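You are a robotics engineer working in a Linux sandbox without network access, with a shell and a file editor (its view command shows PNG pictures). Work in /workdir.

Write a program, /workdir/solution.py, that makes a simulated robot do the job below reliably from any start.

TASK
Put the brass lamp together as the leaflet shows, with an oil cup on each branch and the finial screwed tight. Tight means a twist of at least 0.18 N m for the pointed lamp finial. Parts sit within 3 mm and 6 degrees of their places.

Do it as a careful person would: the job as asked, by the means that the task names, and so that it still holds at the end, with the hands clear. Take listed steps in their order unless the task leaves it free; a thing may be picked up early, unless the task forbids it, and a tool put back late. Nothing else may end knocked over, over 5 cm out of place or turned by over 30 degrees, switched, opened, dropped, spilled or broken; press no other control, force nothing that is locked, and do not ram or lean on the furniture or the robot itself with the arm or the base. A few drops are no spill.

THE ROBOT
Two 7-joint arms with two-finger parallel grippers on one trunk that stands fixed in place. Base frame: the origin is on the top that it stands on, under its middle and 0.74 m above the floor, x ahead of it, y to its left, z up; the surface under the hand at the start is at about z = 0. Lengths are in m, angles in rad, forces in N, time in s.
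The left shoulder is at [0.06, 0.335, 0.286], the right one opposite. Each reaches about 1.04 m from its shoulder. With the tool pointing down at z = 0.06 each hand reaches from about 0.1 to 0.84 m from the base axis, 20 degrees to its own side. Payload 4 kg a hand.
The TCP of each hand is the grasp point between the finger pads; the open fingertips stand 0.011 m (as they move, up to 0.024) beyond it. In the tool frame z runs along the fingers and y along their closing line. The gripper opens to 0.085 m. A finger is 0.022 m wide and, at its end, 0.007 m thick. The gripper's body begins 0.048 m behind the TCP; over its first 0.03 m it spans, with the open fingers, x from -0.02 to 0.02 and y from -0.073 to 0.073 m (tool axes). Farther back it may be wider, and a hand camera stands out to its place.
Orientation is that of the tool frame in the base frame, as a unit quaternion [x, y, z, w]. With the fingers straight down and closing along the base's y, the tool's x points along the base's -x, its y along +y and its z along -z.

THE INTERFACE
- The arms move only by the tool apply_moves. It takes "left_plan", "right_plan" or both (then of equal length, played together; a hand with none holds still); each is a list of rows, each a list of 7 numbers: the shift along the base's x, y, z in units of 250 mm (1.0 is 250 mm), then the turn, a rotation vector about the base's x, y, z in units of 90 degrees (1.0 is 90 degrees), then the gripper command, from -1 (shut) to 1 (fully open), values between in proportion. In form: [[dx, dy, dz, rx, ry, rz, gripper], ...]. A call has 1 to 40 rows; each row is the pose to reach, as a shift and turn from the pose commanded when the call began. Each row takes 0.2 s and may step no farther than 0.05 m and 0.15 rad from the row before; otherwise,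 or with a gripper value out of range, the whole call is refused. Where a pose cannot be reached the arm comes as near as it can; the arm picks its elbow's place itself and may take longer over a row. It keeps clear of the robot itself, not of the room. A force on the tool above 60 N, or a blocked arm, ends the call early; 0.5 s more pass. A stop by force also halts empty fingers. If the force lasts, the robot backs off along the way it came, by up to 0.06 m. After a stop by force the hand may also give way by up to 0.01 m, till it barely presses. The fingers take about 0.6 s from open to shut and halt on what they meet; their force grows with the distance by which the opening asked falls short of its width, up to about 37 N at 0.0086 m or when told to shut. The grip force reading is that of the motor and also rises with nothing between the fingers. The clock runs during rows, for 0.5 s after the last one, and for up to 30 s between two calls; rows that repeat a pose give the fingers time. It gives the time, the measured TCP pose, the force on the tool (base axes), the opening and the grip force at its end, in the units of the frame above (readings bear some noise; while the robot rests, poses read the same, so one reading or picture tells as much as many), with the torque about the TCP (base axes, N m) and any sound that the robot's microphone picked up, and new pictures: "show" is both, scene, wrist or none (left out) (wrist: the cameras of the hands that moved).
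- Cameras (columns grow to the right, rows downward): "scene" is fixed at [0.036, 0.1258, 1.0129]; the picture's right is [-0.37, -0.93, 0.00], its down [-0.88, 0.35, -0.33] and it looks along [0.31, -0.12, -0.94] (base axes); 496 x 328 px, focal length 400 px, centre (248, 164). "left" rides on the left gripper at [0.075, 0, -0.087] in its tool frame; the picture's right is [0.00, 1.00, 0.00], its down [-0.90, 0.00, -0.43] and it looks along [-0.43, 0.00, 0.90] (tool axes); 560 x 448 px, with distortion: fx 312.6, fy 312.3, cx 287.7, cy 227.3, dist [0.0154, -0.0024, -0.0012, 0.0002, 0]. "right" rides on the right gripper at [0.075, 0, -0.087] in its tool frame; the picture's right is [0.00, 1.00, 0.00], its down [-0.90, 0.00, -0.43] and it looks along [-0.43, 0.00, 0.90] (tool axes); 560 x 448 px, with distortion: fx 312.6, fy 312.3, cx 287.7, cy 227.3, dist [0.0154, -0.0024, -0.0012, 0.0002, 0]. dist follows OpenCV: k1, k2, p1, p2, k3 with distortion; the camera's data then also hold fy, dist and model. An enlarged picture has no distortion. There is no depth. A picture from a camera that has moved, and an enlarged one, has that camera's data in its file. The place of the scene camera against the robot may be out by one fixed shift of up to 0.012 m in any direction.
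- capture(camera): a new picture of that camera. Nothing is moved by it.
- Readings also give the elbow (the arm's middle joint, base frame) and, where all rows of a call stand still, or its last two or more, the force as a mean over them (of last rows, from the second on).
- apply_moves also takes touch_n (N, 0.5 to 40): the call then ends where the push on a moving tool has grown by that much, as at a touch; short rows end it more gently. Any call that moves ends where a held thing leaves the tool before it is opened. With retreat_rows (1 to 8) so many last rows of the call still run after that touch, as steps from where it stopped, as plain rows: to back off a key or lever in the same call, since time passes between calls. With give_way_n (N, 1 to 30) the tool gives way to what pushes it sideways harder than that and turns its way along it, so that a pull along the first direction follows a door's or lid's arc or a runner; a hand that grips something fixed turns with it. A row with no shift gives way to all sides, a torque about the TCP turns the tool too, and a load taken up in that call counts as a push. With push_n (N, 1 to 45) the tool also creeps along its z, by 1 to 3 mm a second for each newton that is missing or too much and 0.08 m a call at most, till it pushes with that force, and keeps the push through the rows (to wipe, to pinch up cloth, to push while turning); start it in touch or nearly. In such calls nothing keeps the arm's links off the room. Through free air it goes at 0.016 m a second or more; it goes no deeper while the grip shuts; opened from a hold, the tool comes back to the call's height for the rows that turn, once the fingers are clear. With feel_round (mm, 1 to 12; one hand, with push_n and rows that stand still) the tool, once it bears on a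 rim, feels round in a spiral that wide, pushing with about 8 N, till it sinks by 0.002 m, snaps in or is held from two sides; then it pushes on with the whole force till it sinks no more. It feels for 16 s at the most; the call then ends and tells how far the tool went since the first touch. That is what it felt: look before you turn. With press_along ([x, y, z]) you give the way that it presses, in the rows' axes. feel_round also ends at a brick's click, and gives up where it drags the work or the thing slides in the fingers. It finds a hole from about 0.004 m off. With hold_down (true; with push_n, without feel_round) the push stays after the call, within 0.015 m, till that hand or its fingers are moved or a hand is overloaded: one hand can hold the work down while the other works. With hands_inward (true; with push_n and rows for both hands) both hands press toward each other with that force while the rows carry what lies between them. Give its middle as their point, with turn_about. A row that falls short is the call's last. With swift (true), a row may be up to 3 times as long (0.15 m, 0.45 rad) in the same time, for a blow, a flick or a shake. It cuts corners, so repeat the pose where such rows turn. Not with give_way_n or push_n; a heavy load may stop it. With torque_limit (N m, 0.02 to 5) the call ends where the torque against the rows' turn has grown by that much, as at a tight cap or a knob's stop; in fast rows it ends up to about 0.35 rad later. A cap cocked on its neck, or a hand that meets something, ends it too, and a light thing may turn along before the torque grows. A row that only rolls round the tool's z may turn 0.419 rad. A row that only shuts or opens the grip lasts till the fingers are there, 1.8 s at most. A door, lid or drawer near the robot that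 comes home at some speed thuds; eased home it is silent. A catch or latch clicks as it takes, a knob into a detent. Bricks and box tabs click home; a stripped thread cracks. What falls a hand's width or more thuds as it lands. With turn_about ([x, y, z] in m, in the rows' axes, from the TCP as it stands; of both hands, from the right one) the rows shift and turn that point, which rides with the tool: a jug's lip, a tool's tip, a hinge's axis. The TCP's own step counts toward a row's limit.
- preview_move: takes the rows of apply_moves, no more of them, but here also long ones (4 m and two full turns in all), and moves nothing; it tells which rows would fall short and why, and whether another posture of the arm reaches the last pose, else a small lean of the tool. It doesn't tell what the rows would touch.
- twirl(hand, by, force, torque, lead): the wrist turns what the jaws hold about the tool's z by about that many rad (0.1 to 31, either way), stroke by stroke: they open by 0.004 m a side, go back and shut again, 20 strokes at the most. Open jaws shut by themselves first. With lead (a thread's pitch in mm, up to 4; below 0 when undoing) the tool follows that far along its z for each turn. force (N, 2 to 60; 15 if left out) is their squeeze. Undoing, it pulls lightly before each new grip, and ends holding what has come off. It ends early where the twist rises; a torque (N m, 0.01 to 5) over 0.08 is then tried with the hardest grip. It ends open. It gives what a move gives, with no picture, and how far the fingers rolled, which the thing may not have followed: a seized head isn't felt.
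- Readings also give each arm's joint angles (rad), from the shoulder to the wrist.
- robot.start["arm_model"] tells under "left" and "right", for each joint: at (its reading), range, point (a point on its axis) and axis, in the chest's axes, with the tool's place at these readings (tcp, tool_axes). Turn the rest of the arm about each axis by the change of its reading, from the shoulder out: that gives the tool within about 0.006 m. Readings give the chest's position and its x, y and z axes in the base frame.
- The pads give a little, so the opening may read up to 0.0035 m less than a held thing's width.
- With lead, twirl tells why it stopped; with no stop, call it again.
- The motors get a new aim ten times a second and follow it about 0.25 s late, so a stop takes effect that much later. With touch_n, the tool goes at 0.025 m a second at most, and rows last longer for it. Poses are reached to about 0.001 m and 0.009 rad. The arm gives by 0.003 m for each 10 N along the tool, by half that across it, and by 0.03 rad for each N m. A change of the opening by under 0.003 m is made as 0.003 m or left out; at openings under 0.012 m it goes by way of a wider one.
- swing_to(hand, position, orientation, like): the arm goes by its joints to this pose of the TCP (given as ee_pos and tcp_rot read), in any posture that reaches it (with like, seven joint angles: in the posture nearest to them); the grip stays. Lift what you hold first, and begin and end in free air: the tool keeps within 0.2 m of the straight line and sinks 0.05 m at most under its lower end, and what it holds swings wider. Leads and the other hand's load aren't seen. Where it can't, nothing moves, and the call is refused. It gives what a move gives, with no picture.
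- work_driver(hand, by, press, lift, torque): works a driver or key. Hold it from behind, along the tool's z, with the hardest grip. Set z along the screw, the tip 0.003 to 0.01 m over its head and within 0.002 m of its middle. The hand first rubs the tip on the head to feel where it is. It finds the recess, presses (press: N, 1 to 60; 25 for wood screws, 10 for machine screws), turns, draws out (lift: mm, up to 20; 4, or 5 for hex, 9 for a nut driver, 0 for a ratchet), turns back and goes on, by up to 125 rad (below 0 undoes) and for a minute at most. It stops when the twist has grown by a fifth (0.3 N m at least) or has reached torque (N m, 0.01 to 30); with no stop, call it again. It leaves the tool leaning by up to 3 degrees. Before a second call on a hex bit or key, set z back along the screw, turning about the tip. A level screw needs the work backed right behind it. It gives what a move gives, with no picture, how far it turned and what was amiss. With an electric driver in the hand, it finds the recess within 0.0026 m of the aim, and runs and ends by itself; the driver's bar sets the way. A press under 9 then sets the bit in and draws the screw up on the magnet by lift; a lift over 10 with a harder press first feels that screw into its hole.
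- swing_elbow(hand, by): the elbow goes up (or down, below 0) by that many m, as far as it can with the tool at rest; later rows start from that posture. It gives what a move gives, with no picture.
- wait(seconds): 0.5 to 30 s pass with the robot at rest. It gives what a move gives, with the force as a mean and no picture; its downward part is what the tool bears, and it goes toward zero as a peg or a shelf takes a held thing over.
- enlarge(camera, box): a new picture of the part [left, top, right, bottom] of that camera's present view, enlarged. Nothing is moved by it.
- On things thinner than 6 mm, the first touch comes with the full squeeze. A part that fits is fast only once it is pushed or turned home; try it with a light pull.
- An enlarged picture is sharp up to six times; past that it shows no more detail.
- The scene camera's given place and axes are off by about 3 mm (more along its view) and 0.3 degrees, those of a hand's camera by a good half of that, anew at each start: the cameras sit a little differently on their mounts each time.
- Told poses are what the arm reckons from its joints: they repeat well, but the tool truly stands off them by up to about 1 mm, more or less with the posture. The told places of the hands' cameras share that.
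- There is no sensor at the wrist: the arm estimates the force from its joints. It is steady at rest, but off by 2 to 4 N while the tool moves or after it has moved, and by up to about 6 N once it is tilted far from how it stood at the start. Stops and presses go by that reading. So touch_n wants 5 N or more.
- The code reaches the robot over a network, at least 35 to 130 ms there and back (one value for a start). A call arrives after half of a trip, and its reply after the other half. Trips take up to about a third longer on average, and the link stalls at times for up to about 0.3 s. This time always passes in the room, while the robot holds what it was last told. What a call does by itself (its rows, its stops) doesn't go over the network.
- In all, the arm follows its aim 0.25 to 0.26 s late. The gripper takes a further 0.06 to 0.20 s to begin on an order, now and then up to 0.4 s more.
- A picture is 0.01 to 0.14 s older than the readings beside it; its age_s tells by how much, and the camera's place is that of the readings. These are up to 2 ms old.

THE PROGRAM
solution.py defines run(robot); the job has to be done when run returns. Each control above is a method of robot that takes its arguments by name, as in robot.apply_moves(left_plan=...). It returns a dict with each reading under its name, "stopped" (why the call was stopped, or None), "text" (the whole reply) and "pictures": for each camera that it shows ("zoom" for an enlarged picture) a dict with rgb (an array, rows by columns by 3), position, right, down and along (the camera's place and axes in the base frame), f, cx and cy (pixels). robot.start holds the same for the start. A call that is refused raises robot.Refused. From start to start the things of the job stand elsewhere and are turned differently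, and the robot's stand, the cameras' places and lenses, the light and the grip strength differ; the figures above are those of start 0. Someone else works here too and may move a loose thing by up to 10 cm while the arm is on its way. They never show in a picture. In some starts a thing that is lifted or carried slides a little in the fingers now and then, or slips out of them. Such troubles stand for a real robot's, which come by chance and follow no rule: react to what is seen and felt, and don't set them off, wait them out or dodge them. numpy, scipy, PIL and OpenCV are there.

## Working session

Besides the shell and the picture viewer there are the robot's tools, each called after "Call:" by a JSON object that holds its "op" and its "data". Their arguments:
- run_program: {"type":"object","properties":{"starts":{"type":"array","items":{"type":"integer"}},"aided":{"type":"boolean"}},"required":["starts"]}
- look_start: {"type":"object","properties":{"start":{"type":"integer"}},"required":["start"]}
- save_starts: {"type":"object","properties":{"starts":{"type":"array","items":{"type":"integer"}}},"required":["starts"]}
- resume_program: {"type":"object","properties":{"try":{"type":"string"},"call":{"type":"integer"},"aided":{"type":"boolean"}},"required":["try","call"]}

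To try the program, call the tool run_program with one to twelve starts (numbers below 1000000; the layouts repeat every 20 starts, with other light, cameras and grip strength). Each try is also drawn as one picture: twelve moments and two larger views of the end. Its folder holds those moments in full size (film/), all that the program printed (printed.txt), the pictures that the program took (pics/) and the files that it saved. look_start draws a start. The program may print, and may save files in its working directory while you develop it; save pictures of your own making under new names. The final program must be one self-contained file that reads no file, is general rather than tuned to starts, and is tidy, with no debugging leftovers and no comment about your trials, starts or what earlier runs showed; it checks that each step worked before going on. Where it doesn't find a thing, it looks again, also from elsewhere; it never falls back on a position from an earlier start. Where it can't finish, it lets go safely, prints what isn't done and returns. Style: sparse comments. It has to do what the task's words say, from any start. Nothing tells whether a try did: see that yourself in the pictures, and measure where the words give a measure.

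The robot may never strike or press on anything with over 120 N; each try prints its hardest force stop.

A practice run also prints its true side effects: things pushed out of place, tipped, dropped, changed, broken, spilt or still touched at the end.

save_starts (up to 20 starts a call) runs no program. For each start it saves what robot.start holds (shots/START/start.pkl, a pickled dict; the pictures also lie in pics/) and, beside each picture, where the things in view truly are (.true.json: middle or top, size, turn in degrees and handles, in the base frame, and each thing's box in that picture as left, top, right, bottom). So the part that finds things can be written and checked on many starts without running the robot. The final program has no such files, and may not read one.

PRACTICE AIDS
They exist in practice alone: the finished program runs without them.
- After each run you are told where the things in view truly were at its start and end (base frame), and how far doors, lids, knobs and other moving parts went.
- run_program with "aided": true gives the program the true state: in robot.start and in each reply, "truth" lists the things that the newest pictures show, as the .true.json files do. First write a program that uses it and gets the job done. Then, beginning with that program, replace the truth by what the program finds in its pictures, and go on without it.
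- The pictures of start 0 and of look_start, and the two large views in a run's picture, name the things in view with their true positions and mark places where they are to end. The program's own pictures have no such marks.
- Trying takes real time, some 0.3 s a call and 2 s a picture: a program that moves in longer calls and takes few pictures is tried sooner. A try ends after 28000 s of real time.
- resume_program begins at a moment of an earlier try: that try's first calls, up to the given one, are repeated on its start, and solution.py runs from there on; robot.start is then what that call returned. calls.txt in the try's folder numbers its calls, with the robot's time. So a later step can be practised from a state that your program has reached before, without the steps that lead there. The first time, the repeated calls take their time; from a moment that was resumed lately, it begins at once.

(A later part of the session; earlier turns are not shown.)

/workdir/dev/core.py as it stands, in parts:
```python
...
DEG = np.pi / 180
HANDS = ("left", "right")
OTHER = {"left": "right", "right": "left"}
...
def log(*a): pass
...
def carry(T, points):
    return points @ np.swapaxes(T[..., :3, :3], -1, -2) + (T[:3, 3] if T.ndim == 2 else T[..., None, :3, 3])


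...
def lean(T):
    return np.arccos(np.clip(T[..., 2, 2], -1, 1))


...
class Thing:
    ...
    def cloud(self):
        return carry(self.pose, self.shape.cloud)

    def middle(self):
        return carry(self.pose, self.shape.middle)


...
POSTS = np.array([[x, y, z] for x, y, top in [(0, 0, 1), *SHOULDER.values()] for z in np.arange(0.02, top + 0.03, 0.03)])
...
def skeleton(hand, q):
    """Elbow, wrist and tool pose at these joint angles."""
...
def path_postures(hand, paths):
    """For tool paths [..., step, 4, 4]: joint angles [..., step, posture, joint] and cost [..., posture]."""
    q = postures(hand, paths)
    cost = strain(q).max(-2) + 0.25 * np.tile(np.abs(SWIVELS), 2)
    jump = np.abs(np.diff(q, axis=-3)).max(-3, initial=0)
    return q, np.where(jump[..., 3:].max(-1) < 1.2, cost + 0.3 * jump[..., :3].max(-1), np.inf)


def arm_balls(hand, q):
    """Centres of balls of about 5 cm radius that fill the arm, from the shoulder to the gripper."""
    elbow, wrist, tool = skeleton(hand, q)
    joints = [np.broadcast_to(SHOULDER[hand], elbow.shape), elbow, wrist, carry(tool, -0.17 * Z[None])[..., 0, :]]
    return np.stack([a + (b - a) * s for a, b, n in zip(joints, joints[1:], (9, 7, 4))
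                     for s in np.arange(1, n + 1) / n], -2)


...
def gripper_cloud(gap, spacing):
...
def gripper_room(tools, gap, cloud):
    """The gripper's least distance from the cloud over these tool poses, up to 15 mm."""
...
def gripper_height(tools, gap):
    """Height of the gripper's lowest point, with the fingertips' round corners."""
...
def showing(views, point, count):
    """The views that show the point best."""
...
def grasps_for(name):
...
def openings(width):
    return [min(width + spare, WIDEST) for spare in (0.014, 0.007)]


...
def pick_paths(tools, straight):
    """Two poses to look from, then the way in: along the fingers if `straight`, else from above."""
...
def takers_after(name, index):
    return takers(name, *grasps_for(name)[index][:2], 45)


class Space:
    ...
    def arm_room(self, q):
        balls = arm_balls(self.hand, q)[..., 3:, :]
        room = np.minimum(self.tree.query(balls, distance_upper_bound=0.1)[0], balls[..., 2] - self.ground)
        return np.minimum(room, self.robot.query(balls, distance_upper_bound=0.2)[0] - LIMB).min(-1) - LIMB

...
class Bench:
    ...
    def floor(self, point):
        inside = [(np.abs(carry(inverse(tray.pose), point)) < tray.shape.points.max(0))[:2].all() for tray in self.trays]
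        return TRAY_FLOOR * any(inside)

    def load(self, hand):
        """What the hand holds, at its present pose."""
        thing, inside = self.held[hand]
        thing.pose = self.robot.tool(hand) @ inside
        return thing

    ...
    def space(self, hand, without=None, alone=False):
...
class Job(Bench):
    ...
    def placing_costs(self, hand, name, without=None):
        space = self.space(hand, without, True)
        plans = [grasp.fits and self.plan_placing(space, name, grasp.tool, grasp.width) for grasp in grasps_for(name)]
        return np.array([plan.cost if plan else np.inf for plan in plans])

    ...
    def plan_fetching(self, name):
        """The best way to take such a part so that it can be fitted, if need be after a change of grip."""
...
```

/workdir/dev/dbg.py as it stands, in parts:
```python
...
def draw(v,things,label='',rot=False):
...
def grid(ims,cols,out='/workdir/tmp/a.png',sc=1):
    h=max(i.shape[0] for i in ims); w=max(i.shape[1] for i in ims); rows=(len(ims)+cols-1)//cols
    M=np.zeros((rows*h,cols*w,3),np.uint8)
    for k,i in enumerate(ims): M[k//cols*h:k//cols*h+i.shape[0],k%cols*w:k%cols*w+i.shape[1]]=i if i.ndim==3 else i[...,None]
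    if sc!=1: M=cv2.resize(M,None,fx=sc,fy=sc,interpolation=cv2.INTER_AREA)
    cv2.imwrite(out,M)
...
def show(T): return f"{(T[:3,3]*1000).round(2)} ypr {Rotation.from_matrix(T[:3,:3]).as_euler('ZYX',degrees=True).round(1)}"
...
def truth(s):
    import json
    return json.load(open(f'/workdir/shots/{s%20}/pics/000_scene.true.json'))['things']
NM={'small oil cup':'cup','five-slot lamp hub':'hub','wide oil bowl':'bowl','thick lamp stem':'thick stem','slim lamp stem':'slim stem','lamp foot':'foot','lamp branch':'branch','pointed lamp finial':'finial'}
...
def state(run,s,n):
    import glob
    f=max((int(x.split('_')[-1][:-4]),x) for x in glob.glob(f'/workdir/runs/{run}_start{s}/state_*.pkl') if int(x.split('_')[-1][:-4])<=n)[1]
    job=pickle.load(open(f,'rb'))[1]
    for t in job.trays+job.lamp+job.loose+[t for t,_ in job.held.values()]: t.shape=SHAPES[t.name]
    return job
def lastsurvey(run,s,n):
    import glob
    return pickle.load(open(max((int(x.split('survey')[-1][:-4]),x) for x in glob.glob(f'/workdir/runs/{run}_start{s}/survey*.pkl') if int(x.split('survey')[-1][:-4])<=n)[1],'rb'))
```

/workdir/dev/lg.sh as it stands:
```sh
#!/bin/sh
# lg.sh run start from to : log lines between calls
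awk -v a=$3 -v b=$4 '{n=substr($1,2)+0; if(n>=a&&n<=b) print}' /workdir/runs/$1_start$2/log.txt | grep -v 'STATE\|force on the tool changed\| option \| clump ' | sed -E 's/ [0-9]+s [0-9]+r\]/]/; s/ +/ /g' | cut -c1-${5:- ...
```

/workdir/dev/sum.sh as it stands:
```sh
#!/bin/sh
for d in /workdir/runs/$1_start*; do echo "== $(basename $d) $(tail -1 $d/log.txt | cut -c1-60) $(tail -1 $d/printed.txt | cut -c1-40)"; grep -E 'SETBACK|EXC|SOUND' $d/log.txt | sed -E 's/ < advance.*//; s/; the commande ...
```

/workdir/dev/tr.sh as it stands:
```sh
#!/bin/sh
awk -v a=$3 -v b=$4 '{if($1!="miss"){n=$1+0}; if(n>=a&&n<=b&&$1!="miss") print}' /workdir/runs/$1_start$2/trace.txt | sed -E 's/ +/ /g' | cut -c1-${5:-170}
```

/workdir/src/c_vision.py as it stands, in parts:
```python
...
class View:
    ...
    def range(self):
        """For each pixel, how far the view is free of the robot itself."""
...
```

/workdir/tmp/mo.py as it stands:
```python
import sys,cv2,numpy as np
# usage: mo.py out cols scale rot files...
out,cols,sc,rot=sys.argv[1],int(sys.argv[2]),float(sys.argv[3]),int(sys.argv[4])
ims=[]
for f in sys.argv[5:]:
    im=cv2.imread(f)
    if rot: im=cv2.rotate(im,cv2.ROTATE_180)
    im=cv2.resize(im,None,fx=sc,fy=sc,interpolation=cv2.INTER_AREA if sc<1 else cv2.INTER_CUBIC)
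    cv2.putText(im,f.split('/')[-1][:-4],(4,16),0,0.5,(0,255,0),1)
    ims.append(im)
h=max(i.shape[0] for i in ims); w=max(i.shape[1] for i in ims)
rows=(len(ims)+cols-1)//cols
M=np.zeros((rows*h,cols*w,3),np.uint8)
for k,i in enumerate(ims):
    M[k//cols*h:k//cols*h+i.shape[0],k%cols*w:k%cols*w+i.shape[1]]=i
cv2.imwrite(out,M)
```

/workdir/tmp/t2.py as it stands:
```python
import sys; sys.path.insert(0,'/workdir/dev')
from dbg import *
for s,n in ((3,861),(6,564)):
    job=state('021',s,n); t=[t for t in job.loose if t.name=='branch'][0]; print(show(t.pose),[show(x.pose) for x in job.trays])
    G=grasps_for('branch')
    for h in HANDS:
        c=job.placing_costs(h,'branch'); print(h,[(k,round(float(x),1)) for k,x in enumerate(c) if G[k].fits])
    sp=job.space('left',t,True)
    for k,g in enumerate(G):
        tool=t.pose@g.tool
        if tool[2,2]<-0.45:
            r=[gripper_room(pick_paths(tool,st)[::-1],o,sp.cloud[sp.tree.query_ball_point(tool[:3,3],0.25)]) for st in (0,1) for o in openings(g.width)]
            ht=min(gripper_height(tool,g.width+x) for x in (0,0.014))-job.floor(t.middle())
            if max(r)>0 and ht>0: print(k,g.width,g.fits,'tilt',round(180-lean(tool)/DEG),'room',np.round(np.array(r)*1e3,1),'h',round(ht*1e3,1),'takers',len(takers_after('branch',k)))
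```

```bash
cd /workdir; cat > tmp/t3.py <<'E'
import sys; sys.path.insert(0,'/workdir/dev')
from dbg import *
import core
for s,n in ((3,861),(6,564)):
    job=state('021',s,n); t=[t for t in job.loose if t.name=='branch'][0]; print(show(t.pose), len(job.loose), [x.name for x in job.loose])
    G=grasps_for('branch')
    for hand in HANDS:
      sp=job.space(hand,t,True)
      c=job.placing_costs(hand,'branch'); oc=job.placing_costs(OTHER[hand],'branch')
      n=0
      for k,g in enumerate(G):
        tool=t.pose@g.tool
        rel=min((cost + oc[j] for cost, j, _ in takers_after('branch', k)), default=np.inf) if tool[2,2]<-0.45 else np.inf
        if tool[2,2]<-0.45 and (np.isfinite(c[k]) or np.isfinite(rel)):
            path=pick_paths(tool,False)
            r=gripper_room(path[::-1],openings(g.width)[1],sp.cloud[sp.tree.query_ball_point(tool[:3,3],0.25)])
            ht=min(gripper_height(tool,g.width+x) for x in (0,0.014))-job.floor(t.middle())
            if r<0.001 or ht<0.0007: continue
            q,table=path_postures(hand,path[[0,1,2,6]])
            own=gripper_room(path[3:],openings(g.width)[1],t.cloud())
            n+=1
            if n<12: print(hand,k,round(c[k],1),round(rel,1),'tilt',round(180-lean(tool)/DEG),'room',round(r*1e3,1),'own',round(own*1e3,1),'table',table.min().round(2),'arm',sp.arm_room(q[:,table.argmin()]).min().round(3), tool[:3,2].round(2))
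      print(hand,n)
    core.log=print
    try: print(job.plan_fetching('branch')[1].cost)
    except Setback as e: print(e)
E
python tmp/t3.py 2>&1 | cut -c1-200
```

```text
[361.48 332.11  42.31] ypr [171.4  25.4   1.5] 9 ['branch', 'cup', 'cup', 'cup', 'cup', 'cup', 'slim stem', 'bowl', 'finial']
left 36 2.0 inf tilt 25 room 4.1 own 3.5 table inf arm 0.066 [ 0.42 -0.09 -0.9 ]
left 37 2.1 inf tilt 25 room 5.5 own 3.5 table inf arm 0.066 [ 0.42 -0.09 -0.9 ]
left 38 1.2 inf tilt 35 room 3.4 own 3.5 table inf arm 0.012 [ 0.57 -0.11 -0.82]
left 39 1.3 inf tilt 35 room 4.4 own 3.5 table inf arm 0.012 [ 0.57 -0.11 -0.82]
left 40 1.5 inf tilt 45 room 2.6 own 3.5 table inf arm -0.033 [ 0.7  -0.13 -0.7 ]
left 41 0.7 inf tilt 45 room 3.6 own 3.5 table inf arm -0.034 [ 0.7  -0.13 -0.7 ]
left 42 1.9 inf tilt 55 room 1.7 own 2.6 table inf arm -0.082 [ 0.81 -0.15 -0.57]
left 43 0.8 inf tilt 55 room 2.5 own 2.6 table inf arm -0.083 [ 0.81 -0.15 -0.57]
left 64 1.8 inf tilt 55 room 1.7 own 2.6 table inf arm -0.082 [ 0.81 -0.15 -0.57]
left 65 0.8 inf tilt 55 room 2.5 own 2.6 table inf arm -0.083 [ 0.81 -0.15 -0.57]
left 66 1.5 inf tilt 45 room 2.6 own 3.5 table inf arm -0.033 [ 0.7  -0.13 -0.7 ]
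left 16
right 36 1.8 inf tilt 25 room 4.1 own 3.5 table inf arm -0.079 [ 0.42 -0.09 -0.9 ]
right 37 2.0 inf tilt 25 room 5.5 own 3.5 table inf arm -0.08 [ 0.42 -0.09 -0.9 ]
right 38 1.1 inf tilt 35 room 3.4 own 3.5 table inf arm -0.078 [ 0.57 -0.11 -0.82]
right 39 1.2 inf tilt 35 room 4.4 own 3.5 table inf arm -0.078 [ 0.57 -0.11 -0.82]
right 40 1.4 inf tilt 45 room 2.6 own 3.5 table inf arm -0.07 [ 0.7  -0.13 -0.7 ]
right 41 1.3 inf tilt 45 room 3.6 own 3.5 table inf arm -0.07 [ 0.7  -0.13 -0.7 ]
right 42 2.1 inf tilt 55 room 1.7 own 2.6 table inf arm -0.086 [ 0.81 -0.15 -0.57]
right 43 1.3 inf tilt 55 room 2.5 own 2.6 table inf arm -0.086 [ 0.81 -0.15 -0.57]
right 64 2.1 inf tilt 55 room 1.7 own 2.6 table inf arm -0.086 [ 0.81 -0.15 -0.57]
right 65 1.5 inf tilt 55 room 2.5 own 2.6 table inf arm -0.086 [ 0.81 -0.15 -0.57]
right 66 1.4 inf tilt 45 room 2.6 own 3.5 table inf arm -0.07 [ 0.7  -0.13 -0.7 ]
right 16
no branch can be taken
[363.56 249.72  17.78] ypr [  27.9   -3.  -113.8] 9 ['branch', 'cup', 'cup', 'cup', 'cup', 'cup', 'slim stem', 'bowl', 'finial']
left 0
right 0
no branch can be taken
```

```bash
cd /workdir; cat > tmp/t4.py <<'E'
import sys; sys.path.insert(0,'/workdir/dev')
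from dbg import *
ims=[]
for s,n in ((3,861),(6,564)):
    job=state('021',s,n); t=[t for t in job.loose if t.name=='branch'][0]
    views,clumps,zooms=lastsurvey('021',s,n)
    k=np.argmin([np.linalg.norm(c.mean(0)-t.middle()) for c in clumps])
    ims+=[draw(v,[tuple(t)]) for v in zooms[k][:2]]+[draw(showing(views,t.middle(),1)[0],[tuple(t)])]
grid(ims,3,sc=0.8)
E
python tmp/t4.py; python tmp/t2.py 2>&1 | cut -c1-200 | awk '/^\[363/{f=1} f' | head -40
```

```text
[363.56 249.72  17.78] ypr [  27.9   -3.  -113.8] ['[ 331.9  -321.14    0.04] ypr [ 0.2  0.  -0. ]', '[305.34 241.76   0.04] ypr [ 5.9  0.  -0. ]']
left [(30, inf), (31, inf), (32, inf), (33, inf), (34, inf), (35, inf), (36, 1.7), (37, 1.9), (38, 1.1), (39, 1.1), (40, 1.1), (41, 1.1), (42, 1.6), (43, 0.7), (64, 1.7), (65, 1.1), (66, 1.3), (67, 1.
right [(30, inf), (31, inf), (32, inf), (33, inf), (34, inf), (35, inf), (36, 2.2), (37, 2.3), (38, 1.1), (39, 1.4), (40, 1.9), (41, 1.6), (42, inf), (43, inf), (64, 2.3), (65, 1.6), (66, 1.3), (67, 0
```

View /workdir/tmp/a.png

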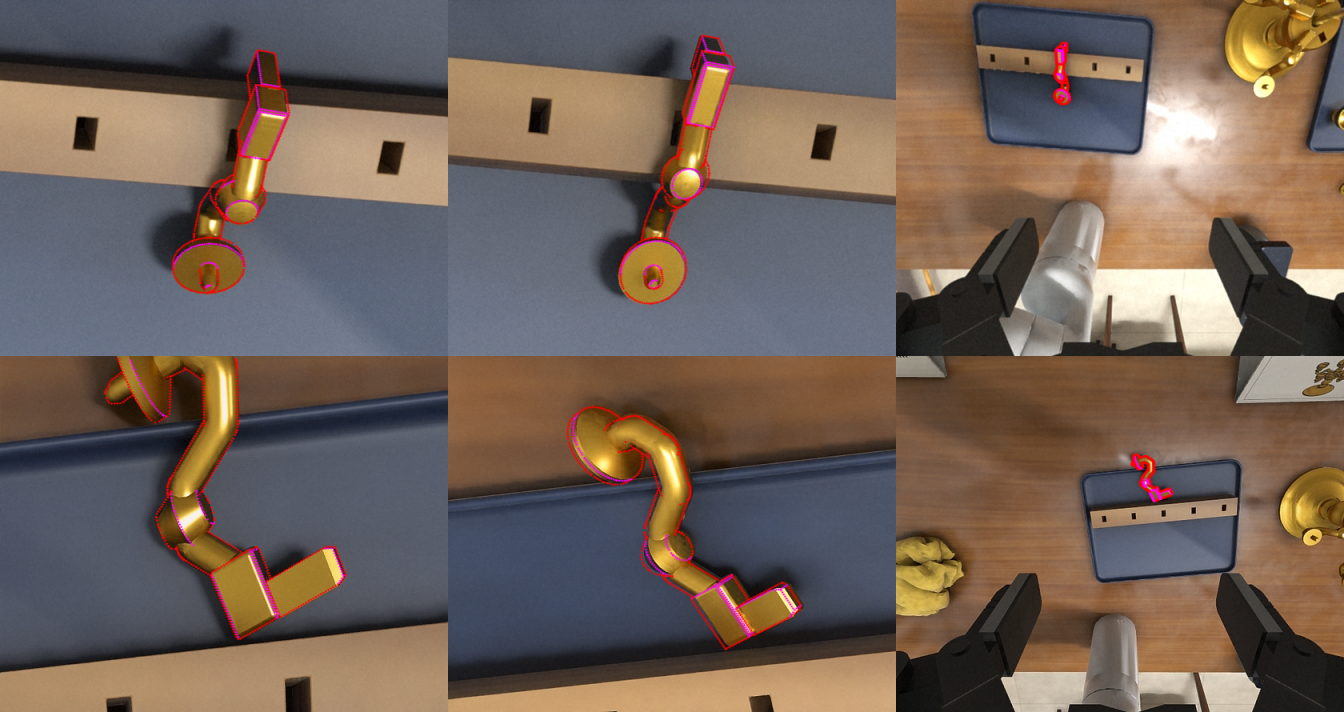

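```bash
cd /workdir; sh dev/sum.sh 021 130; grep -n 'met something\|missed' runs/021_start7/log.txt | cut -c1-80
```

```text
== 021_start3 [2056 2720s 2022r] END cpu 405.6 Not done: branch not fitted, cup not fit
[317] the left hand fell short of its goal (the held thing left the tool) go:717 < fetch:1564
[317] the branch has slipped out of the left hand check_hold:1503
[570] it is unclear what the right hand holds feel:1522 < place:1655 < deliver:1730
x12 [748] no branch can be taken plan_fetching:1430 < fetch:1554
== 021_start4 [872 1133s 955r] END cpu 176.8 Not done: branch not fitted, cup not fit
[260] it is unclear what the right hand holds feel:1522 < place:1655 < deliver:1730
[552] the right arm was stopped on its way (the arm was blocked (hand on something outside)) swing:739 < travel:1224 < close_in:15
[672] it is unclear what the right hand holds feel:1522 < place:1655 < deliver:1730
x11 [798] the left hand fell short of its goal (None) go:717 < close_in:1532 < fetch:1558
== 021_start5 [1956 2660s 2095r] END cpu 325 The lamp is together and the finial is t
[233] the left hand fell short of its goal (the held thing left the tool) go:717 < fetch:1564
[233] the branch has slipped out of the left hand check_hold:1503
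[406] it is unclear what the right hand holds feel:1522 < place:1655 < deliver:1730
[708] the branch has slid in the fingers place:1647 < deliver:1730
[715] the branch cannot be fitted with this grip deliver:1737
[880] it is unclear what the right hand holds feel:1522 < place:1655 < deliver:1730
[1035] the right hand fell short of its goal (the held thing left the tool) go:717 < fetch:1564
[1035] the branch has slipped out of the right hand check_hold:1503
[1185] swing_to was refused: it found no way there; nothing moved call:685 < swing:736 < travel:1224 < relay:1572 < deliver:1738
[1190] the part has slid in the fingers relay:1574 < deliver:1738
[1267] the left arm was stopped on its way (the held thing left the tool) swing:739 < travel:1224 < relay:1572 < deliver:1738
[1267] the branch has slipped out of the left hand check_hold:1503
[1475] the right arm was stopped on its way (the arm was blocked (hand on something outside)) swing:739 < travel:1224 < close_in:1
[1504] the left arm was stopped on its way (the force on the tool passed its limit at 60 N (the readings are from after the stop))
== 021_start6 [1728 2272s 1790r] END cpu 384.2 Not done: branch not fitted, cup not fit
x12 [448] no branch can be taken plan_fetching:1430 < fetch:1554
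== 021_start7 [1848 2512s 1990r] END cpu 314 The lamp is together and the finial is t
x2 [244] it is unclear what the right hand holds feel:1522 < place:1655 < deliver:1730
[687] the fingers met something on their way to the branch close_in:1543 < fetch:1558
[754] it is unclear what the right hand holds feel:1522 < place:1655 < deliver:1730
[950] the fingers met something on their way to the branch close_in:1543 < fetch:1558
[965] the fingers missed the branch close_in:1549 < fetch:1558
[1110] swing_to was refused: it found no way there; nothing moved call:685 < swing:736 < travel:1224 < relay:1572 < deliver:1738
[1156] it is unclear what the right hand holds feel:1522 < place:1655 < deliver:1730
[1365] the right arm was stopped on its way (the arm was blocked (hand on something outside)) swing:739 < travel:1224 < close_in:1
== 021_start8 [465 604s 535r] END cpu 123.8 Not done: branch not fitted, branch not 
[257] it is unclear what the right hand holds feel:1522 < place:1655 < deliver:1730
x12 [451] swing_to was refused: it found no way there; nothing moved call:685 < swing:736 < travel:1224 < close_in:1530 < fetch:15
204:[687 849s 712r] SETBACK the fingers met something on their way to the branch
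282:[950 1202s 962r] SETBACK the fingers met something on their way to the branc
290:[965 1222s 976r] SETBACK the fingers missed the branch close_in:1549 < fetch
```

```bash
cd /workdir; sh dev/lg.sh 021 7 660 705 170; echo; sh dev/lg.sh 021 7 930 970 170;  sh dev/tr.sh 021 7 683 687; sh dev/tr.sh 021 7 946 966; ls runs/021_start7/d | awk -F_ '$1>670&&$1<700||$1>935&&$1<970' | tr '\n' ' '; sh dev/lg.sh 021 6 0 460 100 | grep -c pick; cat runs/021_start6/log.txt | grep -m3 'clump.*branch' | cut -c1-150; python - <<'E'
import sys; sys.path.insert(0,'/workdir/dev')
from dbg import *
for s in range(20):
    print(s,[(t['name'][:12],np.round(t['centre'],2).tolist(),t['tilt']) for t in truth(s) if t['name'] in NM and t.get('tilt',0)>8 and 'finial' not in t['name']])
E
```

```text
[662] down 1.299 [ 0.7 -0.37 -23.8 ] [0.5 0.6 4.8]
[663] feel branch 0.01 0.7498 [-0.043 -0.122 0.196 0.02 0.157 0.105]
[663] held at [ 0.619 -0.002 0.127 -0.047 0.471 0.008]
[672] lamp 0.6588 [ 0.005 0.23 0.115 0.087 0.009 -0.236]
[672] locate branch 0.7739 [ 0.161 0.077 -0.115 -0.03 0.151 0.226]
[672] placed branch 0.7739 [ 0.185 0.098 -0.003] 1.589
[672] pick branch left 2.352 0.024 (0.01 0.6 False) False 35.46 [0.203 0.329 0.014] 65.68 [-0.48 0.49 0. 2.07 -0.39 1.13 -0.11]
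[679] refit branch 0.7525 0.8592 [-0.04 0.87 -1.38 0.92 -0.25 0.13]
[685] in [-1.79 -0.24 -3.02 0.05 -0.16 -0.08] [-0.4 0.8 2. ]
[687] SETBACK the fingers met something on their way to the branch close_in:1543 < fetch:1558 < advance:1751 < advance:71 < assemble:1767
[687] pick branch left 2.852 0.024 (0.01 0.6 False) False 23.67 [0.264 0.453 0.015] 66.62 [-0.42 0.5 0. 1.88 0.03 1.17 -0.1 ]
[693] refit branch 0.747 0.8896 [ 0.14 -0.964 -0.762 -0.65 -0.169 0.378]
[697] in [-0.441 0.531 -0.199 0.079 -0.137 0.076] [ 0.3 -0.2 2.3]
[698] grip 0.0104 0.01 36.9 [ 0.6 -0.7 1.9]
[701] feel branch 0.0104 0.7321 [ 0.183 -0.116 -0.457 0.903 -0.172 0.216]
[701] relay left 0.1079 0.2111 [ 0.304 -0.185 0.173] [-0.342 0. -0.94 ] [-0.151 0.986 0.068] [ 0.98 0.88 0. 0.98 -0.29 1.49 -2.5 ] [-1.02 0.92 -0.25 2.08 -0.56 1.67 -2.16

[934] lamp 0.5666 [ 0.12 0.086 0.045 -0.024 0.07 0.019]
[934] locate branch 0.746 [ 0.026 0.613 -0.295 0.049 0.555 0.193]
[934] placed branch 0.746 [-0.27 0.617 -0.108] 1.985
[934] pick branch left 2.332 0.024 (0.01 0.6 False) False 35.6 [0.204 0.329 0.014] 65.59 [-0.49 0.5 0. 2.07 -0.39 1.13 -0.11]
[945] refit branch 0.7468 0.854 [ 0.75 1.41 -1.02 0.92 -0.25 -0.1 ]
[948] in [-2.21 -0.19 -2.64 -0.16 -0.26 -0.03] [1.3 0.1 2.1]
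[950] SETBACK the fingers met something on their way to the branch close_in:1543 < fetch:1558 < advance:1751 < advance:71 < assemble:1767
[950] pick branch left 3.448 0.024 (0.01 0.6 False) False 26.88 [0.204 0.329 0.013] 64.63 [-0.43 0.35 0. 2.21 -0.4 0.96 -0.16]
[956] refit branch 0.7792 0.8476 [-0.056 -0.907 -0.332 -0.137 -0.151 0.462]
[961] in [ 0.017 0.129 -0.53 -0.097 0.031 0.194] [1.3 0.7 3.4]
[962] STOP apply_moves stopped in row 3 (left hand): the held thing left the tool; the commanded pose is now the measured one
[962] grip 0 0.01 29 [1.3 0.6 0.7]
[965] SETBACK the fingers missed the branch close_in:1549 < fetch:1558 < advance:1751 < advance:71 < assemble:1767
683 apply_moves left 0.9s [0.243 0.334 0.073] [-0.57 0.62 0.01 2.3 -0.43 0.84 0.1 ] F [1.6 0.7 0.6] gap 0.024 {}
684 apply_moves left 2.6s [0.247 0.331 0.032] [-0.57 0.75 -0.02 2.3 -0.48 0.71 0.15] F [0.1 1.1 2.2] gap 0.024 {'touch_n': 7}
685 apply_moves left 1.1s [0.247 0.331 0.032] [-0.57 0.75 -0.02 2.3 -0.48 0.71 0.15] F [-0.4 0.8 2. ] gap 0.024 {'touch_n': 7}
686 apply_moves left 1.3s [0.247 0.331 0.032] [-0.57 0.75 -0.02 2.3 -0.48 0.71 0.15] F [-0.7 0.1 1.9] gap 0.0312 {}
687 apply_moves left 2.0s [0.271 0.378 0.108] [-0.59 0.56 0.06 2.13 -0.35 1.06 0.04] F [ 0.1 -0.9 1.7] gap 0.0312 {}
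946 apply_moves left 1.4s [0.242 0.334 0.073] [-0.58 0.62 -0.01 2.3 -0.42 0.83 0.09] F [0.3 1.1 0.6] gap 0.024 {}
947 apply_moves left 2.6s [0.246 0.33 0.032] [-0.59 0.76 -0.04 2.3 -0.47 0.71 0.14] F [ 0.6 -0.5 1.7] gap 0.024 {'touch_n': 7}
948 apply_moves left 1.1s [0.247 0.33 0.032] [-0.59 0.75 -0.04 2.3 -0.47 0.71 0.14] F [1.3 0.1 2.1] gap 0.024 {'touch_n': 7}
949 apply_moves left 1.5s [0.246 0.33 0.032] [-0.59 0.75 -0.04 2.3 -0.47 0.71 0.14] F [ 0.7 -0.5 1.3] gap 0.0308 {}
950 apply_moves left 2.0s [0.271 0.378 0.108] [-0.61 0.57 0.04 2.13 -0.34 1.06 0.04] F [ 0.3 -0.8 0.7] gap 0.0308 {}
951 apply_moves left 3.8s [0.271 0.377 0.108] [-0.6 0.57 0.04 2.13 -0.34 1.05 0.04] F [ 0.5 -0.4 0.9] gap 0.024 {}
952 swing_to left 1.3s [0.3 0.336 0.141] [-0.44 0.36 0. 2.2 -0.39 0.97 -0.15] F [-0.4 1.3 -1. ] gap 0.024 dq 0.01261
953 apply_moves left 1.0s [0.299 0.336 0.141] [-0.44 0.36 0.01 2.2 -0.39 0.97 -0.15] F [-0.4 1.2 -0.6] gap 0.024 {}
955 apply_moves left 1.3s [0.259 0.365 0.112] [-0.56 0.41 0.04 2.3 -0.37 0.87 0.02] F [ 1. -0.2 0. ] gap 0.024 {}
957 apply_moves left 1.4s [0.24 0.333 0.076] [-0.55 0.48 -0.02 2.44 -0.48 0.65 0.1 ] F [0.3 1.7 0.5] gap 0.024 {}
958 apply_moves left 1.0s [0.241 0.332 0.076] [-0.55 0.48 -0.02 2.44 -0.48 0.65 0.1 ] F [-0.5 1.3 -0.1] gap 0.024 {}
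959 apply_moves left 0.9s [0.24 0.332 0.076] [-0.56 0.48 -0.02 2.44 -0.49 0.65 0.1 ] F [-0.5 1.1 0.1] gap 0.024 {}
960 apply_moves left 1.0s [0.24 0.332 0.076] [-0.55 0.48 -0.02 2.44 -0.48 0.65 0.1 ] F [0.6 1.3 0.1] gap 0.024 {}
961 apply_moves left 2.5s [0.246 0.328 0.032] [-0.58 0.65 -0.09 2.45 -0.58 0.47 0.19] F [1.3 0.7 3.4] gap 0.024 {'touch_n': 7}
962 apply_moves left 1.2s [0.245 0.328 0.033] [-0.56 0.65 -0.08 2.45 -0.57 0.48 0.18] F [1.3 0.6 0.7] gap 0.0 {}
963 apply_moves left 1.6s [0.245 0.328 0.033] [-0.56 0.65 -0.08 2.45 -0.57 0.48 0.18] F [1.2 0.5 0.6] gap 0.024 {}
964 apply_moves left 1.5s [0.245 0.328 0.033] [-0.56 0.65 -0.08 2.45 -0.57 0.48 0.18] F [1.2 0.6 0.6] gap 0.0308 {}
965 apply_moves left 1.8s [0.259 0.367 0.113] [-0.57 0.4 0.05 2.3 -0.38 0.87 0.04] F [ 0.8 -1. -0.4] gap 0.0308 {}
966 apply_moves left 1.7s [0.259 0.367 0.112] [-0.57 0.4 0.05 2.3 -0.38 0.87 0.04] F [ 0.8 -1. -0.3] gap 0.0853 {}
0672_lamp.jpg 0672_locate.jpg 0679_refit.jpg 0693_refit.jpg 0945_refit.jpg 0956_refit.jpg 6
[130 131s 98r] clump 167 [0.224 0.232 0.02 ] branch 0.5644
[130 131s 105r] clump 60 [0.218 0.203 0.025] branch 0.5994
[130 131s 110r] clump 118 [0.422 0.184 0.025] branch 0.5658
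0 [('lamp branch', [0.29, 0.33, 0.01], 90), ('lamp branch', [0.41, 0.27, 0.01], 67)]
1 [('lamp branch', [0.27, 0.36, 0.02], 11), ('lamp branch', [0.33, 0.36, 0.02], 43)]
2 [('lamp branch', [0.35, 0.47, 0.02], 61), ('lamp branch', [0.16, 0.47, 0.02], 22), ('lamp branch', [0.32, 0.35, 0.03], 26), ('lamp branch', [0.4, 0.24, 0.01], 90)]
3 [('lamp branch', [0.26, 0.36, 0.01], 90), ('lamp branch', [0.29, 0.21, 0.02], 11), ('lamp branch', [0.4, 0.26, 0.01], 66)]
4 [('lamp branch', [0.35, 0.28, 0.01], 90), ('lamp branch', [0.2, 0.01, 0.01], 87)]
5 [('lamp branch', [0.22, 0.35, 0.02], 17), ('lamp branch', [0.2, 0.23, 0.01], 65), ('lamp branch', [0.29, 0.46, 0.02], 11), ('lamp branch', [0.3, 0.23, 0.01], 90), ('lamp branch', [0.41, 0.29, 0.02], 11)]
6 [('lamp branch', [0.42, 0.18, 0.02], 59), ('lamp branch', [0.22, 0.25, 0.02], 84), ('lamp branch', [0.39, 0.27, 0.02], 114)]
7 [('lamp branch', [0.26, 0.45, 0.01], 67), ('lamp branch', [0.2, 0.33, 0.01], 65)]
8 [('lamp branch', [0.19, 0.2, 0.01], 83), ('lamp branch', [0.41, 0.47, 0.01], 84), ('lamp branch', [0.21, 0.35, 0.02], 11)]
9 [('lamp branch', [0.27, 0.25, 0.01], 89), ('lamp branch', [0.42, 0.28, 0.01], 55), ('lamp branch', [0.22, 0.23, 0.01], 67)]
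10 [('lamp branch', [0.23, 0.46, 0.01], 65), ('lamp branch', [0.37, 0.39, 0.01], 83), ('lamp branch', [0.39, 0.26, 0.01], 57), ('lamp branch', [0.2, 0.21, 0.01], 65)]
11 [('lamp branch', [0.38, 0.21, 0.01], 90), ('lamp branch', [0.22, 0.28, 0.01], 67), ('lamp branch', [0.19, 0.1, 0.01], 90)]
12 [('lamp branch', [0.38, 0.16, 0.01], 83), ('lamp branch', [0.23, 0.3, 0.01], 90)]
13 [('lamp branch', [0.24, 0.07, 0.01], 83), ('lamp branch', [0.18, 0.21, 0.02], 11)]
14 [('lamp branch', [0.4, 0.4, 0.02], 91), ('lamp branch', [0.33, 0.15, 0.01], 83)]
15 [('lamp branch', [0.42, 0.22, 0.02], 11), ('lamp branch', [0.22, 0.3, 0.01], 66)]
16 [('lamp branch', [0.42, 0.21, 0.01], 65), ('lamp branch', [0.25, 0.44, 0.02], 112)]
17 [('lamp branch', [0.39, 0.45, 0.02], 16), ('lamp branch', [0.2, 0.3, 0.01], 65), ('lamp branch', [0.4, 0.26, 0.01], 67)]
18 [('lamp branch', [0.41, 0.34, 0.01], 56), ('lamp branch', [0.41, 0.4, 0.01], 55)]
19 [('lamp branch', [0.16, 0.45, 0.01], 55), ('lamp branch', [0.37, 0.41, 0.01], 65)]
```

```bash
cd /workdir; for s in 3 4 5 6 7 8; do echo == $s; sh dev/lg.sh 021 $s 0 9999 200 | grep -E 'pick branch| in \[| grip |SETBACK|relay|feel branch' | awk '/pick branch/{if(l)print l; l=""; n=0; f=($0~/False\) /); if(f){l=$1" "$4" "$7 $8" tilt "$11" roll "$15}; next} f&&n<5{ if($2=="in")l=l" |in "$5; else if($2=="grip")l=l" g"$3; else if($2=="feel")l=l" f"substr($5,1,4)"("$9","$10","$11; else if($2=="relay"){l=l" RELAY"} else l=l" "substr($0,index($0,"SETBACK")+8,25); n++} END{print l}'; done | cut -c1-220
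```

```text
== 3
[441] left (0.010.6 tilt 22.95 roll 67.37 |in 0.118 g0.0101 f0.70(-0.27,0.629,-0.249 RELAY f0.72(0.226,-0.257,-0.067
[506] left (0.010.6 tilt 12.27 roll 89.18 |in -0.352 g0.0104 f0.73(-0.14,0.011,-0.09 RELAY f0.76(0.046,-0.347,0.603]

== 4
[527] left (0.0061 tilt 6.353 roll 86.26 |in 0.684 g0.0059 f0.72(-0.79,-1.65,0.24 RELAY f0.62(0.002,0.517,0.294]
[610] left (0.0061 tilt 5.677 roll 90.19 |in 0.106 g0.0059 f0.73(0.254,-0.382,-0.178 RELAY f0.74(-0.317,0.439,-0.327

== 5
[635] right (0.010.6 tilt 10.35 roll 91.15 |in 0.024 g0.0104 f0.73(-0.217,-0.029,-0.244 RELAY f0.78(-3.26,-0.36,0.65]
[1165] left (0.010.6 tilt 35.63 roll 65.53 |in 0.37 g0.0104 f0.77(2.84,-0.79,0.28] RELAY swing_to was refused: it 
[1246] left (0.010.6 tilt 6.157 roll 0.011] |in 0.373 g0.0104 f0.69(-0.319,-0.117,0.131] RELAY the left arm was stopped 
[1384] left (0.0061 tilt 5.711 roll 0.014] |in -0.342 g0.0059 f0.77(-0.004,-0.141,0.18 RELAY f0.75(-0.116,-0.042,0.309]
[1448] left (0.0061 tilt 36.25 roll 54.98 |in -0.078 g0.0059 f0.74(0.21,-0.07,0.325] RELAY f0.75(-0.198,0.581,-0.201
== 6
[306] right (0.03552 tilt 9.247 roll ] |in -0.198 g0.0351 f0.75(-0.679,0.318,0.412] RELAY f0.78(-0.485,0.391,-0.235]
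[382] left (0.0061 tilt 31.3 roll 59.06 |in -0.032 g0.0059 f0.78(-0.206,-0.184,-0.368 RELAY f0.75(0.51,0.007,0.641]
== 7
[672] left (0.010.6 tilt 35.46 roll 65.68 |in -3.02 the fingers met something
[687] left (0.010.6 tilt 23.67 roll 66.62 |in -0.199 g0.0104 f0.73(-0.457,0.903,-0.172 RELAY f0.75(0.161,0.16,0.3
[934] left (0.010.6 tilt 35.6 roll 65.59 |in -2.64 the fingers met something
[950] left (0.010.6 tilt 26.88 roll 64.63 |in 0.129 g0 the fingers missed the br
[1089] left (0.010.6 tilt 35.7 roll 65.39 |in 0.33 g0.0104 f0.79(3.29,-0.78,0.16] RELAY swing_to was refused: it 
[1337] left (0.010.6 tilt 8.091 roll 83.67 |in 0.235 g0.01 f0.77(0.19,-0.33,-0.09 RELAY f0.71(-0.441,-0.01,-0.028]
== 8
```

```bash
cd /workdir; python tmp/mo.py tmp/a.png 2 0.7 0 runs/021_start7/d/0956_refit.jpg runs/021_start7/d/0701_feel.jpg runs/021_start7/d/0945_refit.jpg; python -c "import mujoco" 2>&1 | tail -1
```

```text
(no output)
```

```bash
cd /workdir; python -c "import mujoco; print(mujoco.__version__)"; ls -la tmp/a.png
```

```text
3.10.0
-rw-r--r-- 1 agent agent 810402 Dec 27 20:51 tmp/a.png
```

View /workdir/tmp/a.png

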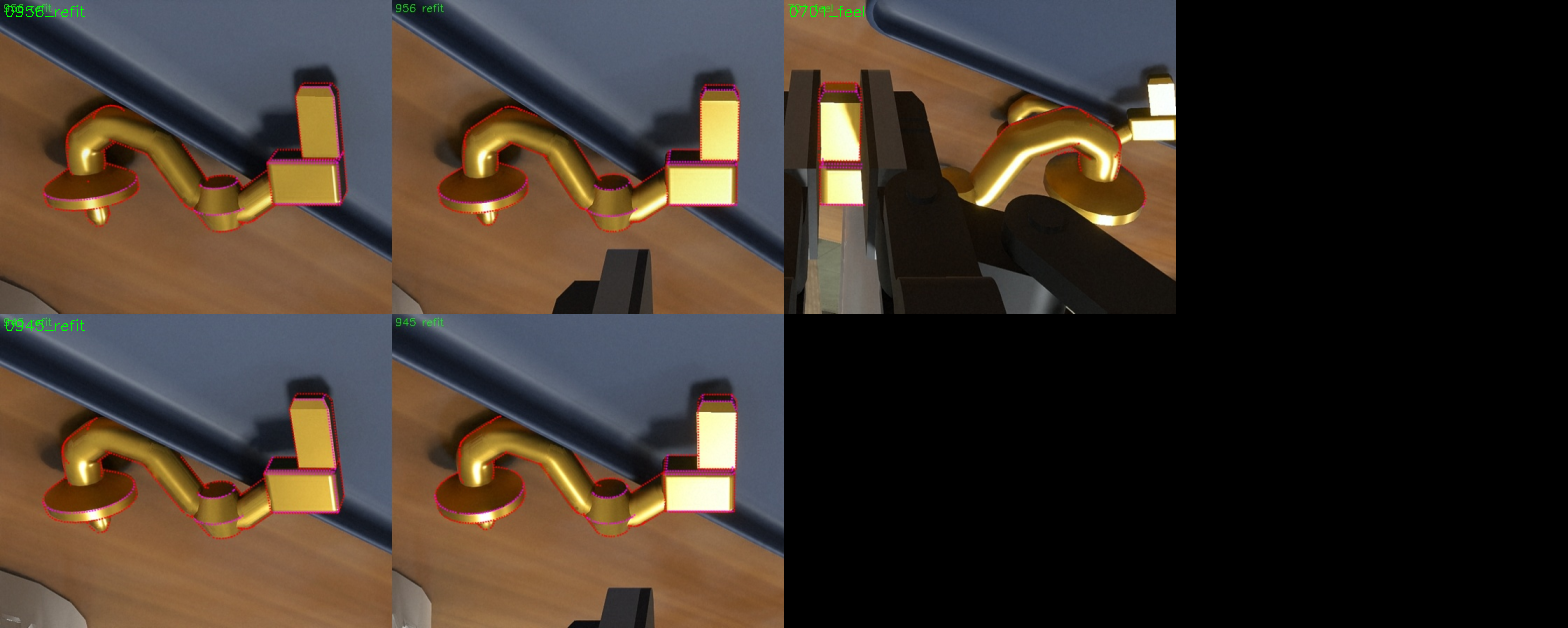

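```bash
cd /workdir; grep -h REFUSED runs/021_start[578]/log.txt | cut -c1-260 | uniq -f6 | head -5; cat > tmp/t5.py <<'E'
import sys,re; sys.path.insert(0,'/workdir/dev')
from dbg import *
import glob
seen=0
for f in sorted(glob.glob('/workdir/runs/02*_start*/log.txt')):
    n=0
    for l in open(f):
        if 'REFUSED' in l and n<2:
            n+=1
            h=l.split()[5]; a,b,c=[np.array(x.split(),float) for x in re.findall(r'\[([-\d\. ]+)\]',l)[-3:]]
            q=np.linspace(a,b,7); T=skeleton(h,q)[2]
            balls=arm_balls(h,q); o=arm_balls(OTHER[h],c)
            g=carry(T,gripper_cloud(0.01,0.02))
            print(f[14:24],h,a,b); print('  tcp',T[[0,3,6],:3,3].round(2).tolist(),'other',cKDTree(o).query(balls)[0].min().round(3),'posts',cKDTree(POSTS).query(balls[:,5:])[0].min().round(3),'grip-other',cKDTree(o).query(g)[0].min().round(3),'grip-posts',cKDTree(POSTS).query(g)[0].min().round(3))
E
python tmp/t5.py
```

```text
[1185 1514s 1174r] REFUSED swing_to left it found no way there; nothing moved [ 0.56  0.21 -0.12  1.93  1.12 -0.2   0.04] [ 1.02  0.09 -0.1   1.71  0.39  0.12  0.09] [-0.71  0.32 -0.    1.23  0.01  1.59 -0.68]
[1110 1416s 1111r] REFUSED swing_to left it found no way there; nothing moved [-0.76  0.37  0.23  2.12  1.5  -0.27  1.02] [-0.82  0.47  0.05  1.87  0.74  0.45  1.53] [-0.7   0.32  0.    1.24  0.01  1.59  1.75]
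[451 544s 465r] REFUSED swing_to right it found no way there; nothing moved [ 0.63  0.75 -0.25  0.98  0.36  1.47 -1.58] [ 1.27  0.97 -0.47  0.83  0.59  1.43 -1.71] [-0.7   0.32  0.01  1.24 -0.01  1.58  1.41]
021_start5 left [ 0.56  0.21 -0.12  1.93  1.12 -0.2   0.04] [ 1.02  0.09 -0.1   1.71  0.39  0.12  0.09]
  tcp [[0.51, -0.1, 0.39], [0.45, -0.17, 0.47], [0.35, -0.23, 0.53]] other 0.34 posts 0.204 grip-other 0.227 grip-posts 0.245
021_start7 left [-0.76  0.37  0.23  2.12  1.5  -0.27  1.02] [-0.82  0.47  0.05  1.87  0.74  0.45  1.53]
  tcp [[0.42, 0.73, 0.19], [0.39, 0.81, 0.2], [0.34, 0.81, 0.18]] other 0.691 posts 0.277 grip-other 0.967 grip-posts 0.347
021_start8 right [ 0.63  0.75 -0.25  0.98  0.36  1.47 -1.58] [ 1.27  0.97 -0.47  0.83  0.59  1.43 -1.71]
  tcp [[0.53, 0.02, 0.25], [0.4, 0.19, 0.21], [0.21, 0.3, 0.17]] other 0.08 posts 0.129 grip-other 0.062 grip-posts 0.075
021_start8 right [ 0.63  0.75 -0.25  0.98  0.36  1.47 -1.58] [ 1.27  0.97 -0.47  0.83  0.59  1.43 -1.71]
  tcp [[0.53, 0.02, 0.25], [0.4, 0.19, 0.21], [0.21, 0.3, 0.17]] other 0.08 posts 0.129 grip-other 0.062 grip-posts 0.075
```

```bash
cd /workdir; python - <<'E'
import sys,json,glob; sys.path.insert(0,'/workdir/dev')
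from dbg import *
for s in range(20):
    d={}
    for f in glob.glob(f'shots/{s}/pics/*.true.json'):
        for t in json.load(open(f))['things']:
            if t['name'] not in NM and 'leaflet' not in t['name']: d[t['name']]=t
    print(s,[(n[:14],np.round(t.get('centre',t.get('top')),2).tolist(),np.round(t.get('size',0),2).tolist()) for n,t in d.items() if 'tray' not in n])
E
python tmp/mo.py tmp/a.png 5 0.7 0 $(for s in $(seq 0 19); do echo shots/$s/pics/000_scene.png; done)
```

```text
0 []
1 []
2 []
3 []
4 []
5 []
6 []
7 []
8 []
9 []
10 []
11 []
12 []
13 []
14 []
15 []
16 []
17 []
18 []
19 []
```

View /workdir/tmp/a.png

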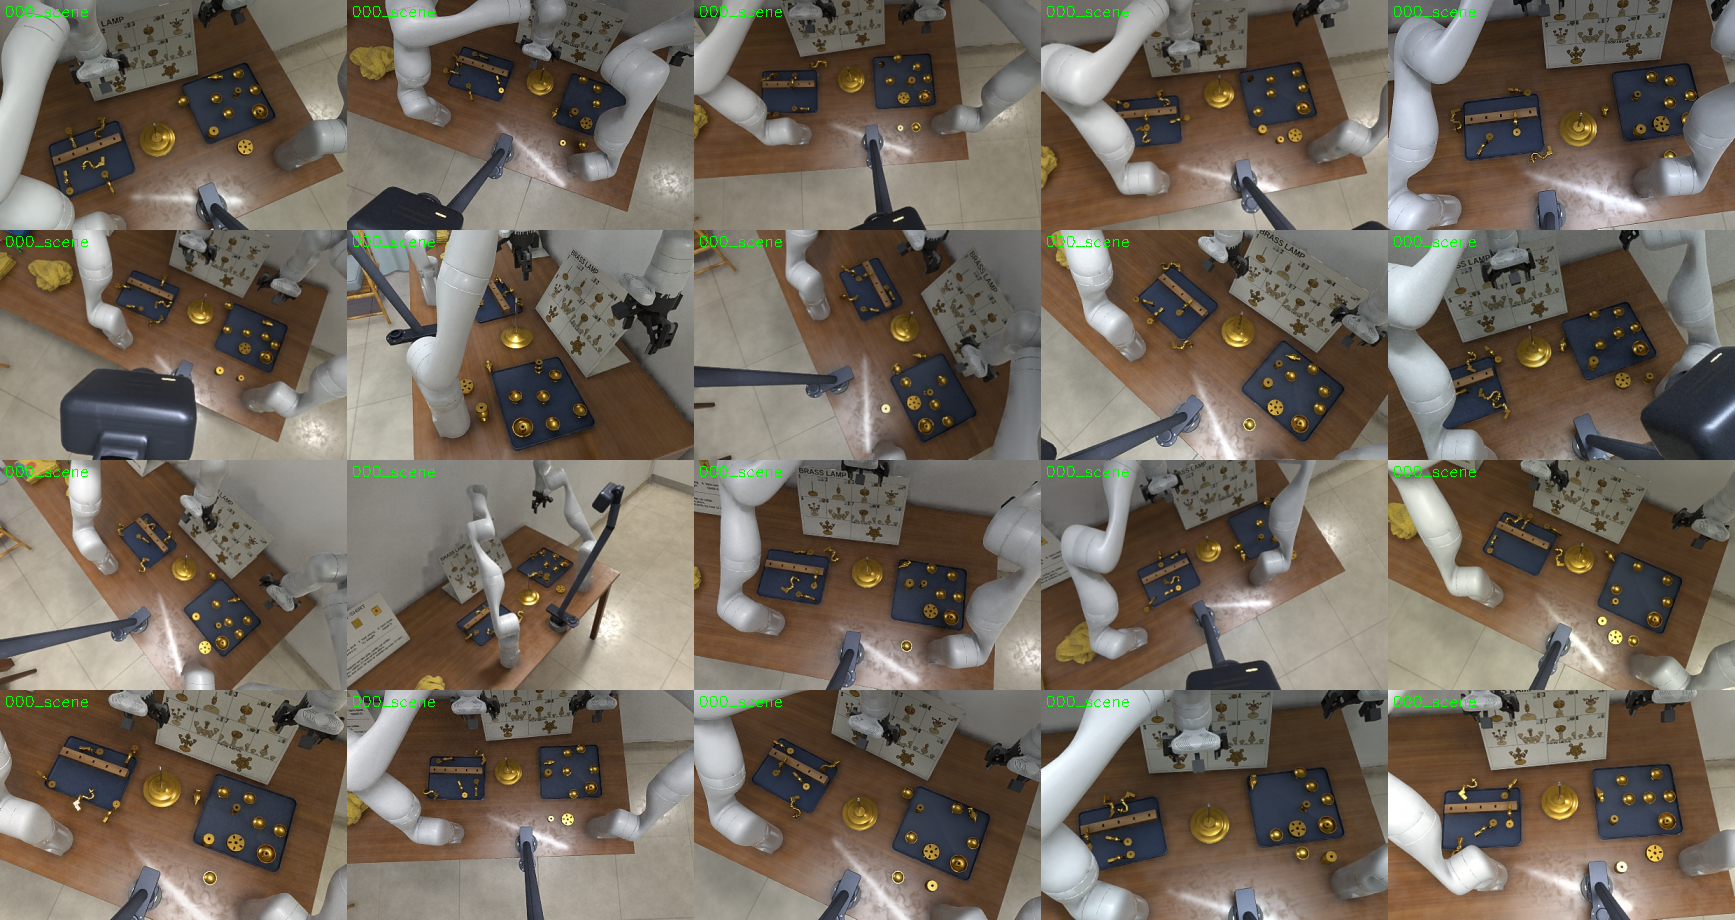

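```bash
cd /workdir; python - <<'E'
import sys,json,glob; sys.path.insert(0,'/workdir/dev')
from dbg import *
for s in range(20):
    print(s,[(t['name'][:10],np.round(t.get('centre',t.get('top')),3).tolist(),t.get('size'),t.get('turn')) for t in truth(s) if 'leaf' in t['name'] or 'foot' in t['name']])
for s in (3,4,5,6,7,8):
    j=state('021',s,400); print(s,j.wall.min(0),j.wall.max(0))
E
```

```text
0 [('lamp foot', [0.292, 0.084, 0.097], [0.128, 0.128, 0.194], None)]
1 [('lamp foot', [0.368, -0.052, 0.097], [0.128, 0.128, 0.194], None), ('lamp leafl', [0.611, -0.086, 0.133], [0.42, 0.193, 0.265], None)]
2 [('lamp foot', [0.309, 0.081, 0.097], [0.128, 0.128, 0.194], None)]
3 [('lamp foot', [0.381, 0.025, 0.097], [0.128, 0.128, 0.194], None)]
4 [('lamp foot', [0.272, -0.129, 0.097], [0.128, 0.128, 0.194], None)]
5 [('lamp foot', [0.346, 0.052, 0.097], [0.128, 0.128, 0.194], None)]
6 [('lamp foot', [0.345, -0.028, 0.097], [0.128, 0.128, 0.194], None)]
7 [('lamp foot', [0.368, 0.091, 0.097], [0.128, 0.128, 0.194], None)]
8 [('lamp foot', [0.374, 0.072, 0.097], [0.128, 0.128, 0.194], None)]
9 [('lamp foot', [0.379, 0.059, 0.097], [0.128, 0.128, 0.194], None)]
10 [('lamp foot', [0.35, 0.067, 0.097], [0.128, 0.128, 0.194], None)]
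11 [('lamp foot', [0.251, -0.048, 0.097], [0.128, 0.128, 0.194], None)]
12 [('lamp foot', [0.329, -0.005, 0.097], [0.128, 0.128, 0.194], None)]
13 [('lamp foot', [0.301, -0.164, 0.097], [0.128, 0.128, 0.194], None), ('lamp leafl', [0.54, -0.323, 0.133], [0.42, 0.193, 0.265], None)]
14 [('lamp foot', [0.357, 0.067, 0.097], [0.128, 0.128, 0.194], None)]
15 [('lamp foot', [0.34, 0.077, 0.097], [0.128, 0.128, 0.194], None)]
16 [('lamp foot', [0.343, 0.072, 0.097], [0.128, 0.128, 0.194], None)]
17 [('lamp foot', [0.276, 0.073, 0.097], [0.128, 0.128, 0.194], None)]
18 [('lamp foot', [0.302, 0.07, 0.097], [0.128, 0.128, 0.194], None)]
19 [('lamp foot', [0.298, 0.096, 0.097], [0.128, 0.128, 0.194], None)]
3 [ 0.488 -0.504  0.   ] [0.701 0.296 0.264]
4 [ 0.496 -0.464  0.   ] [ 0.697 -0.048  0.264]
5 [ 0.512 -0.112  0.   ] [0.705 0.304 0.264]
6 [ 0.488 -0.288  0.   ] [0.721 0.136 0.264]
7 [ 0.5   -0.216  0.   ] [0.701 0.2   0.264]
8 [ 0.484 -0.208  0.   ] [0.693 0.208 0.264]
```

```bash
cd /workdir; python - <<'E'
import json,cv2,numpy as np
ims=[]
for s in (0,9,2,8):
    c=json.load(open(f'shots/{s}/pics/000_scene.json')); im=cv2.imread(f'shots/{s}/pics/000_scene.png')
    P=np.array(c['position']);R=np.array([c['right'],c['down'],c['along']])
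    for y in (-0.7,-0.9,-1.1,-1.3):
        for x in np.arange(-0.3,0.8,0.03):
            p=R@(np.array([x,y,-0.74])-P); u=p[:2]/p[2]*c['f']+[c['cx'],c['cy']]
            cv2.circle(im,tuple(u.astype(int).tolist()),1,(0,0,255) if y==-0.9 else (0,255,0),-1)
    ims.append(im)
cv2.imwrite('tmp/a.png',np.vstack([np.hstack(ims[:2]),np.hstack(ims[2:])]))
E
```

```text
(no output)
```

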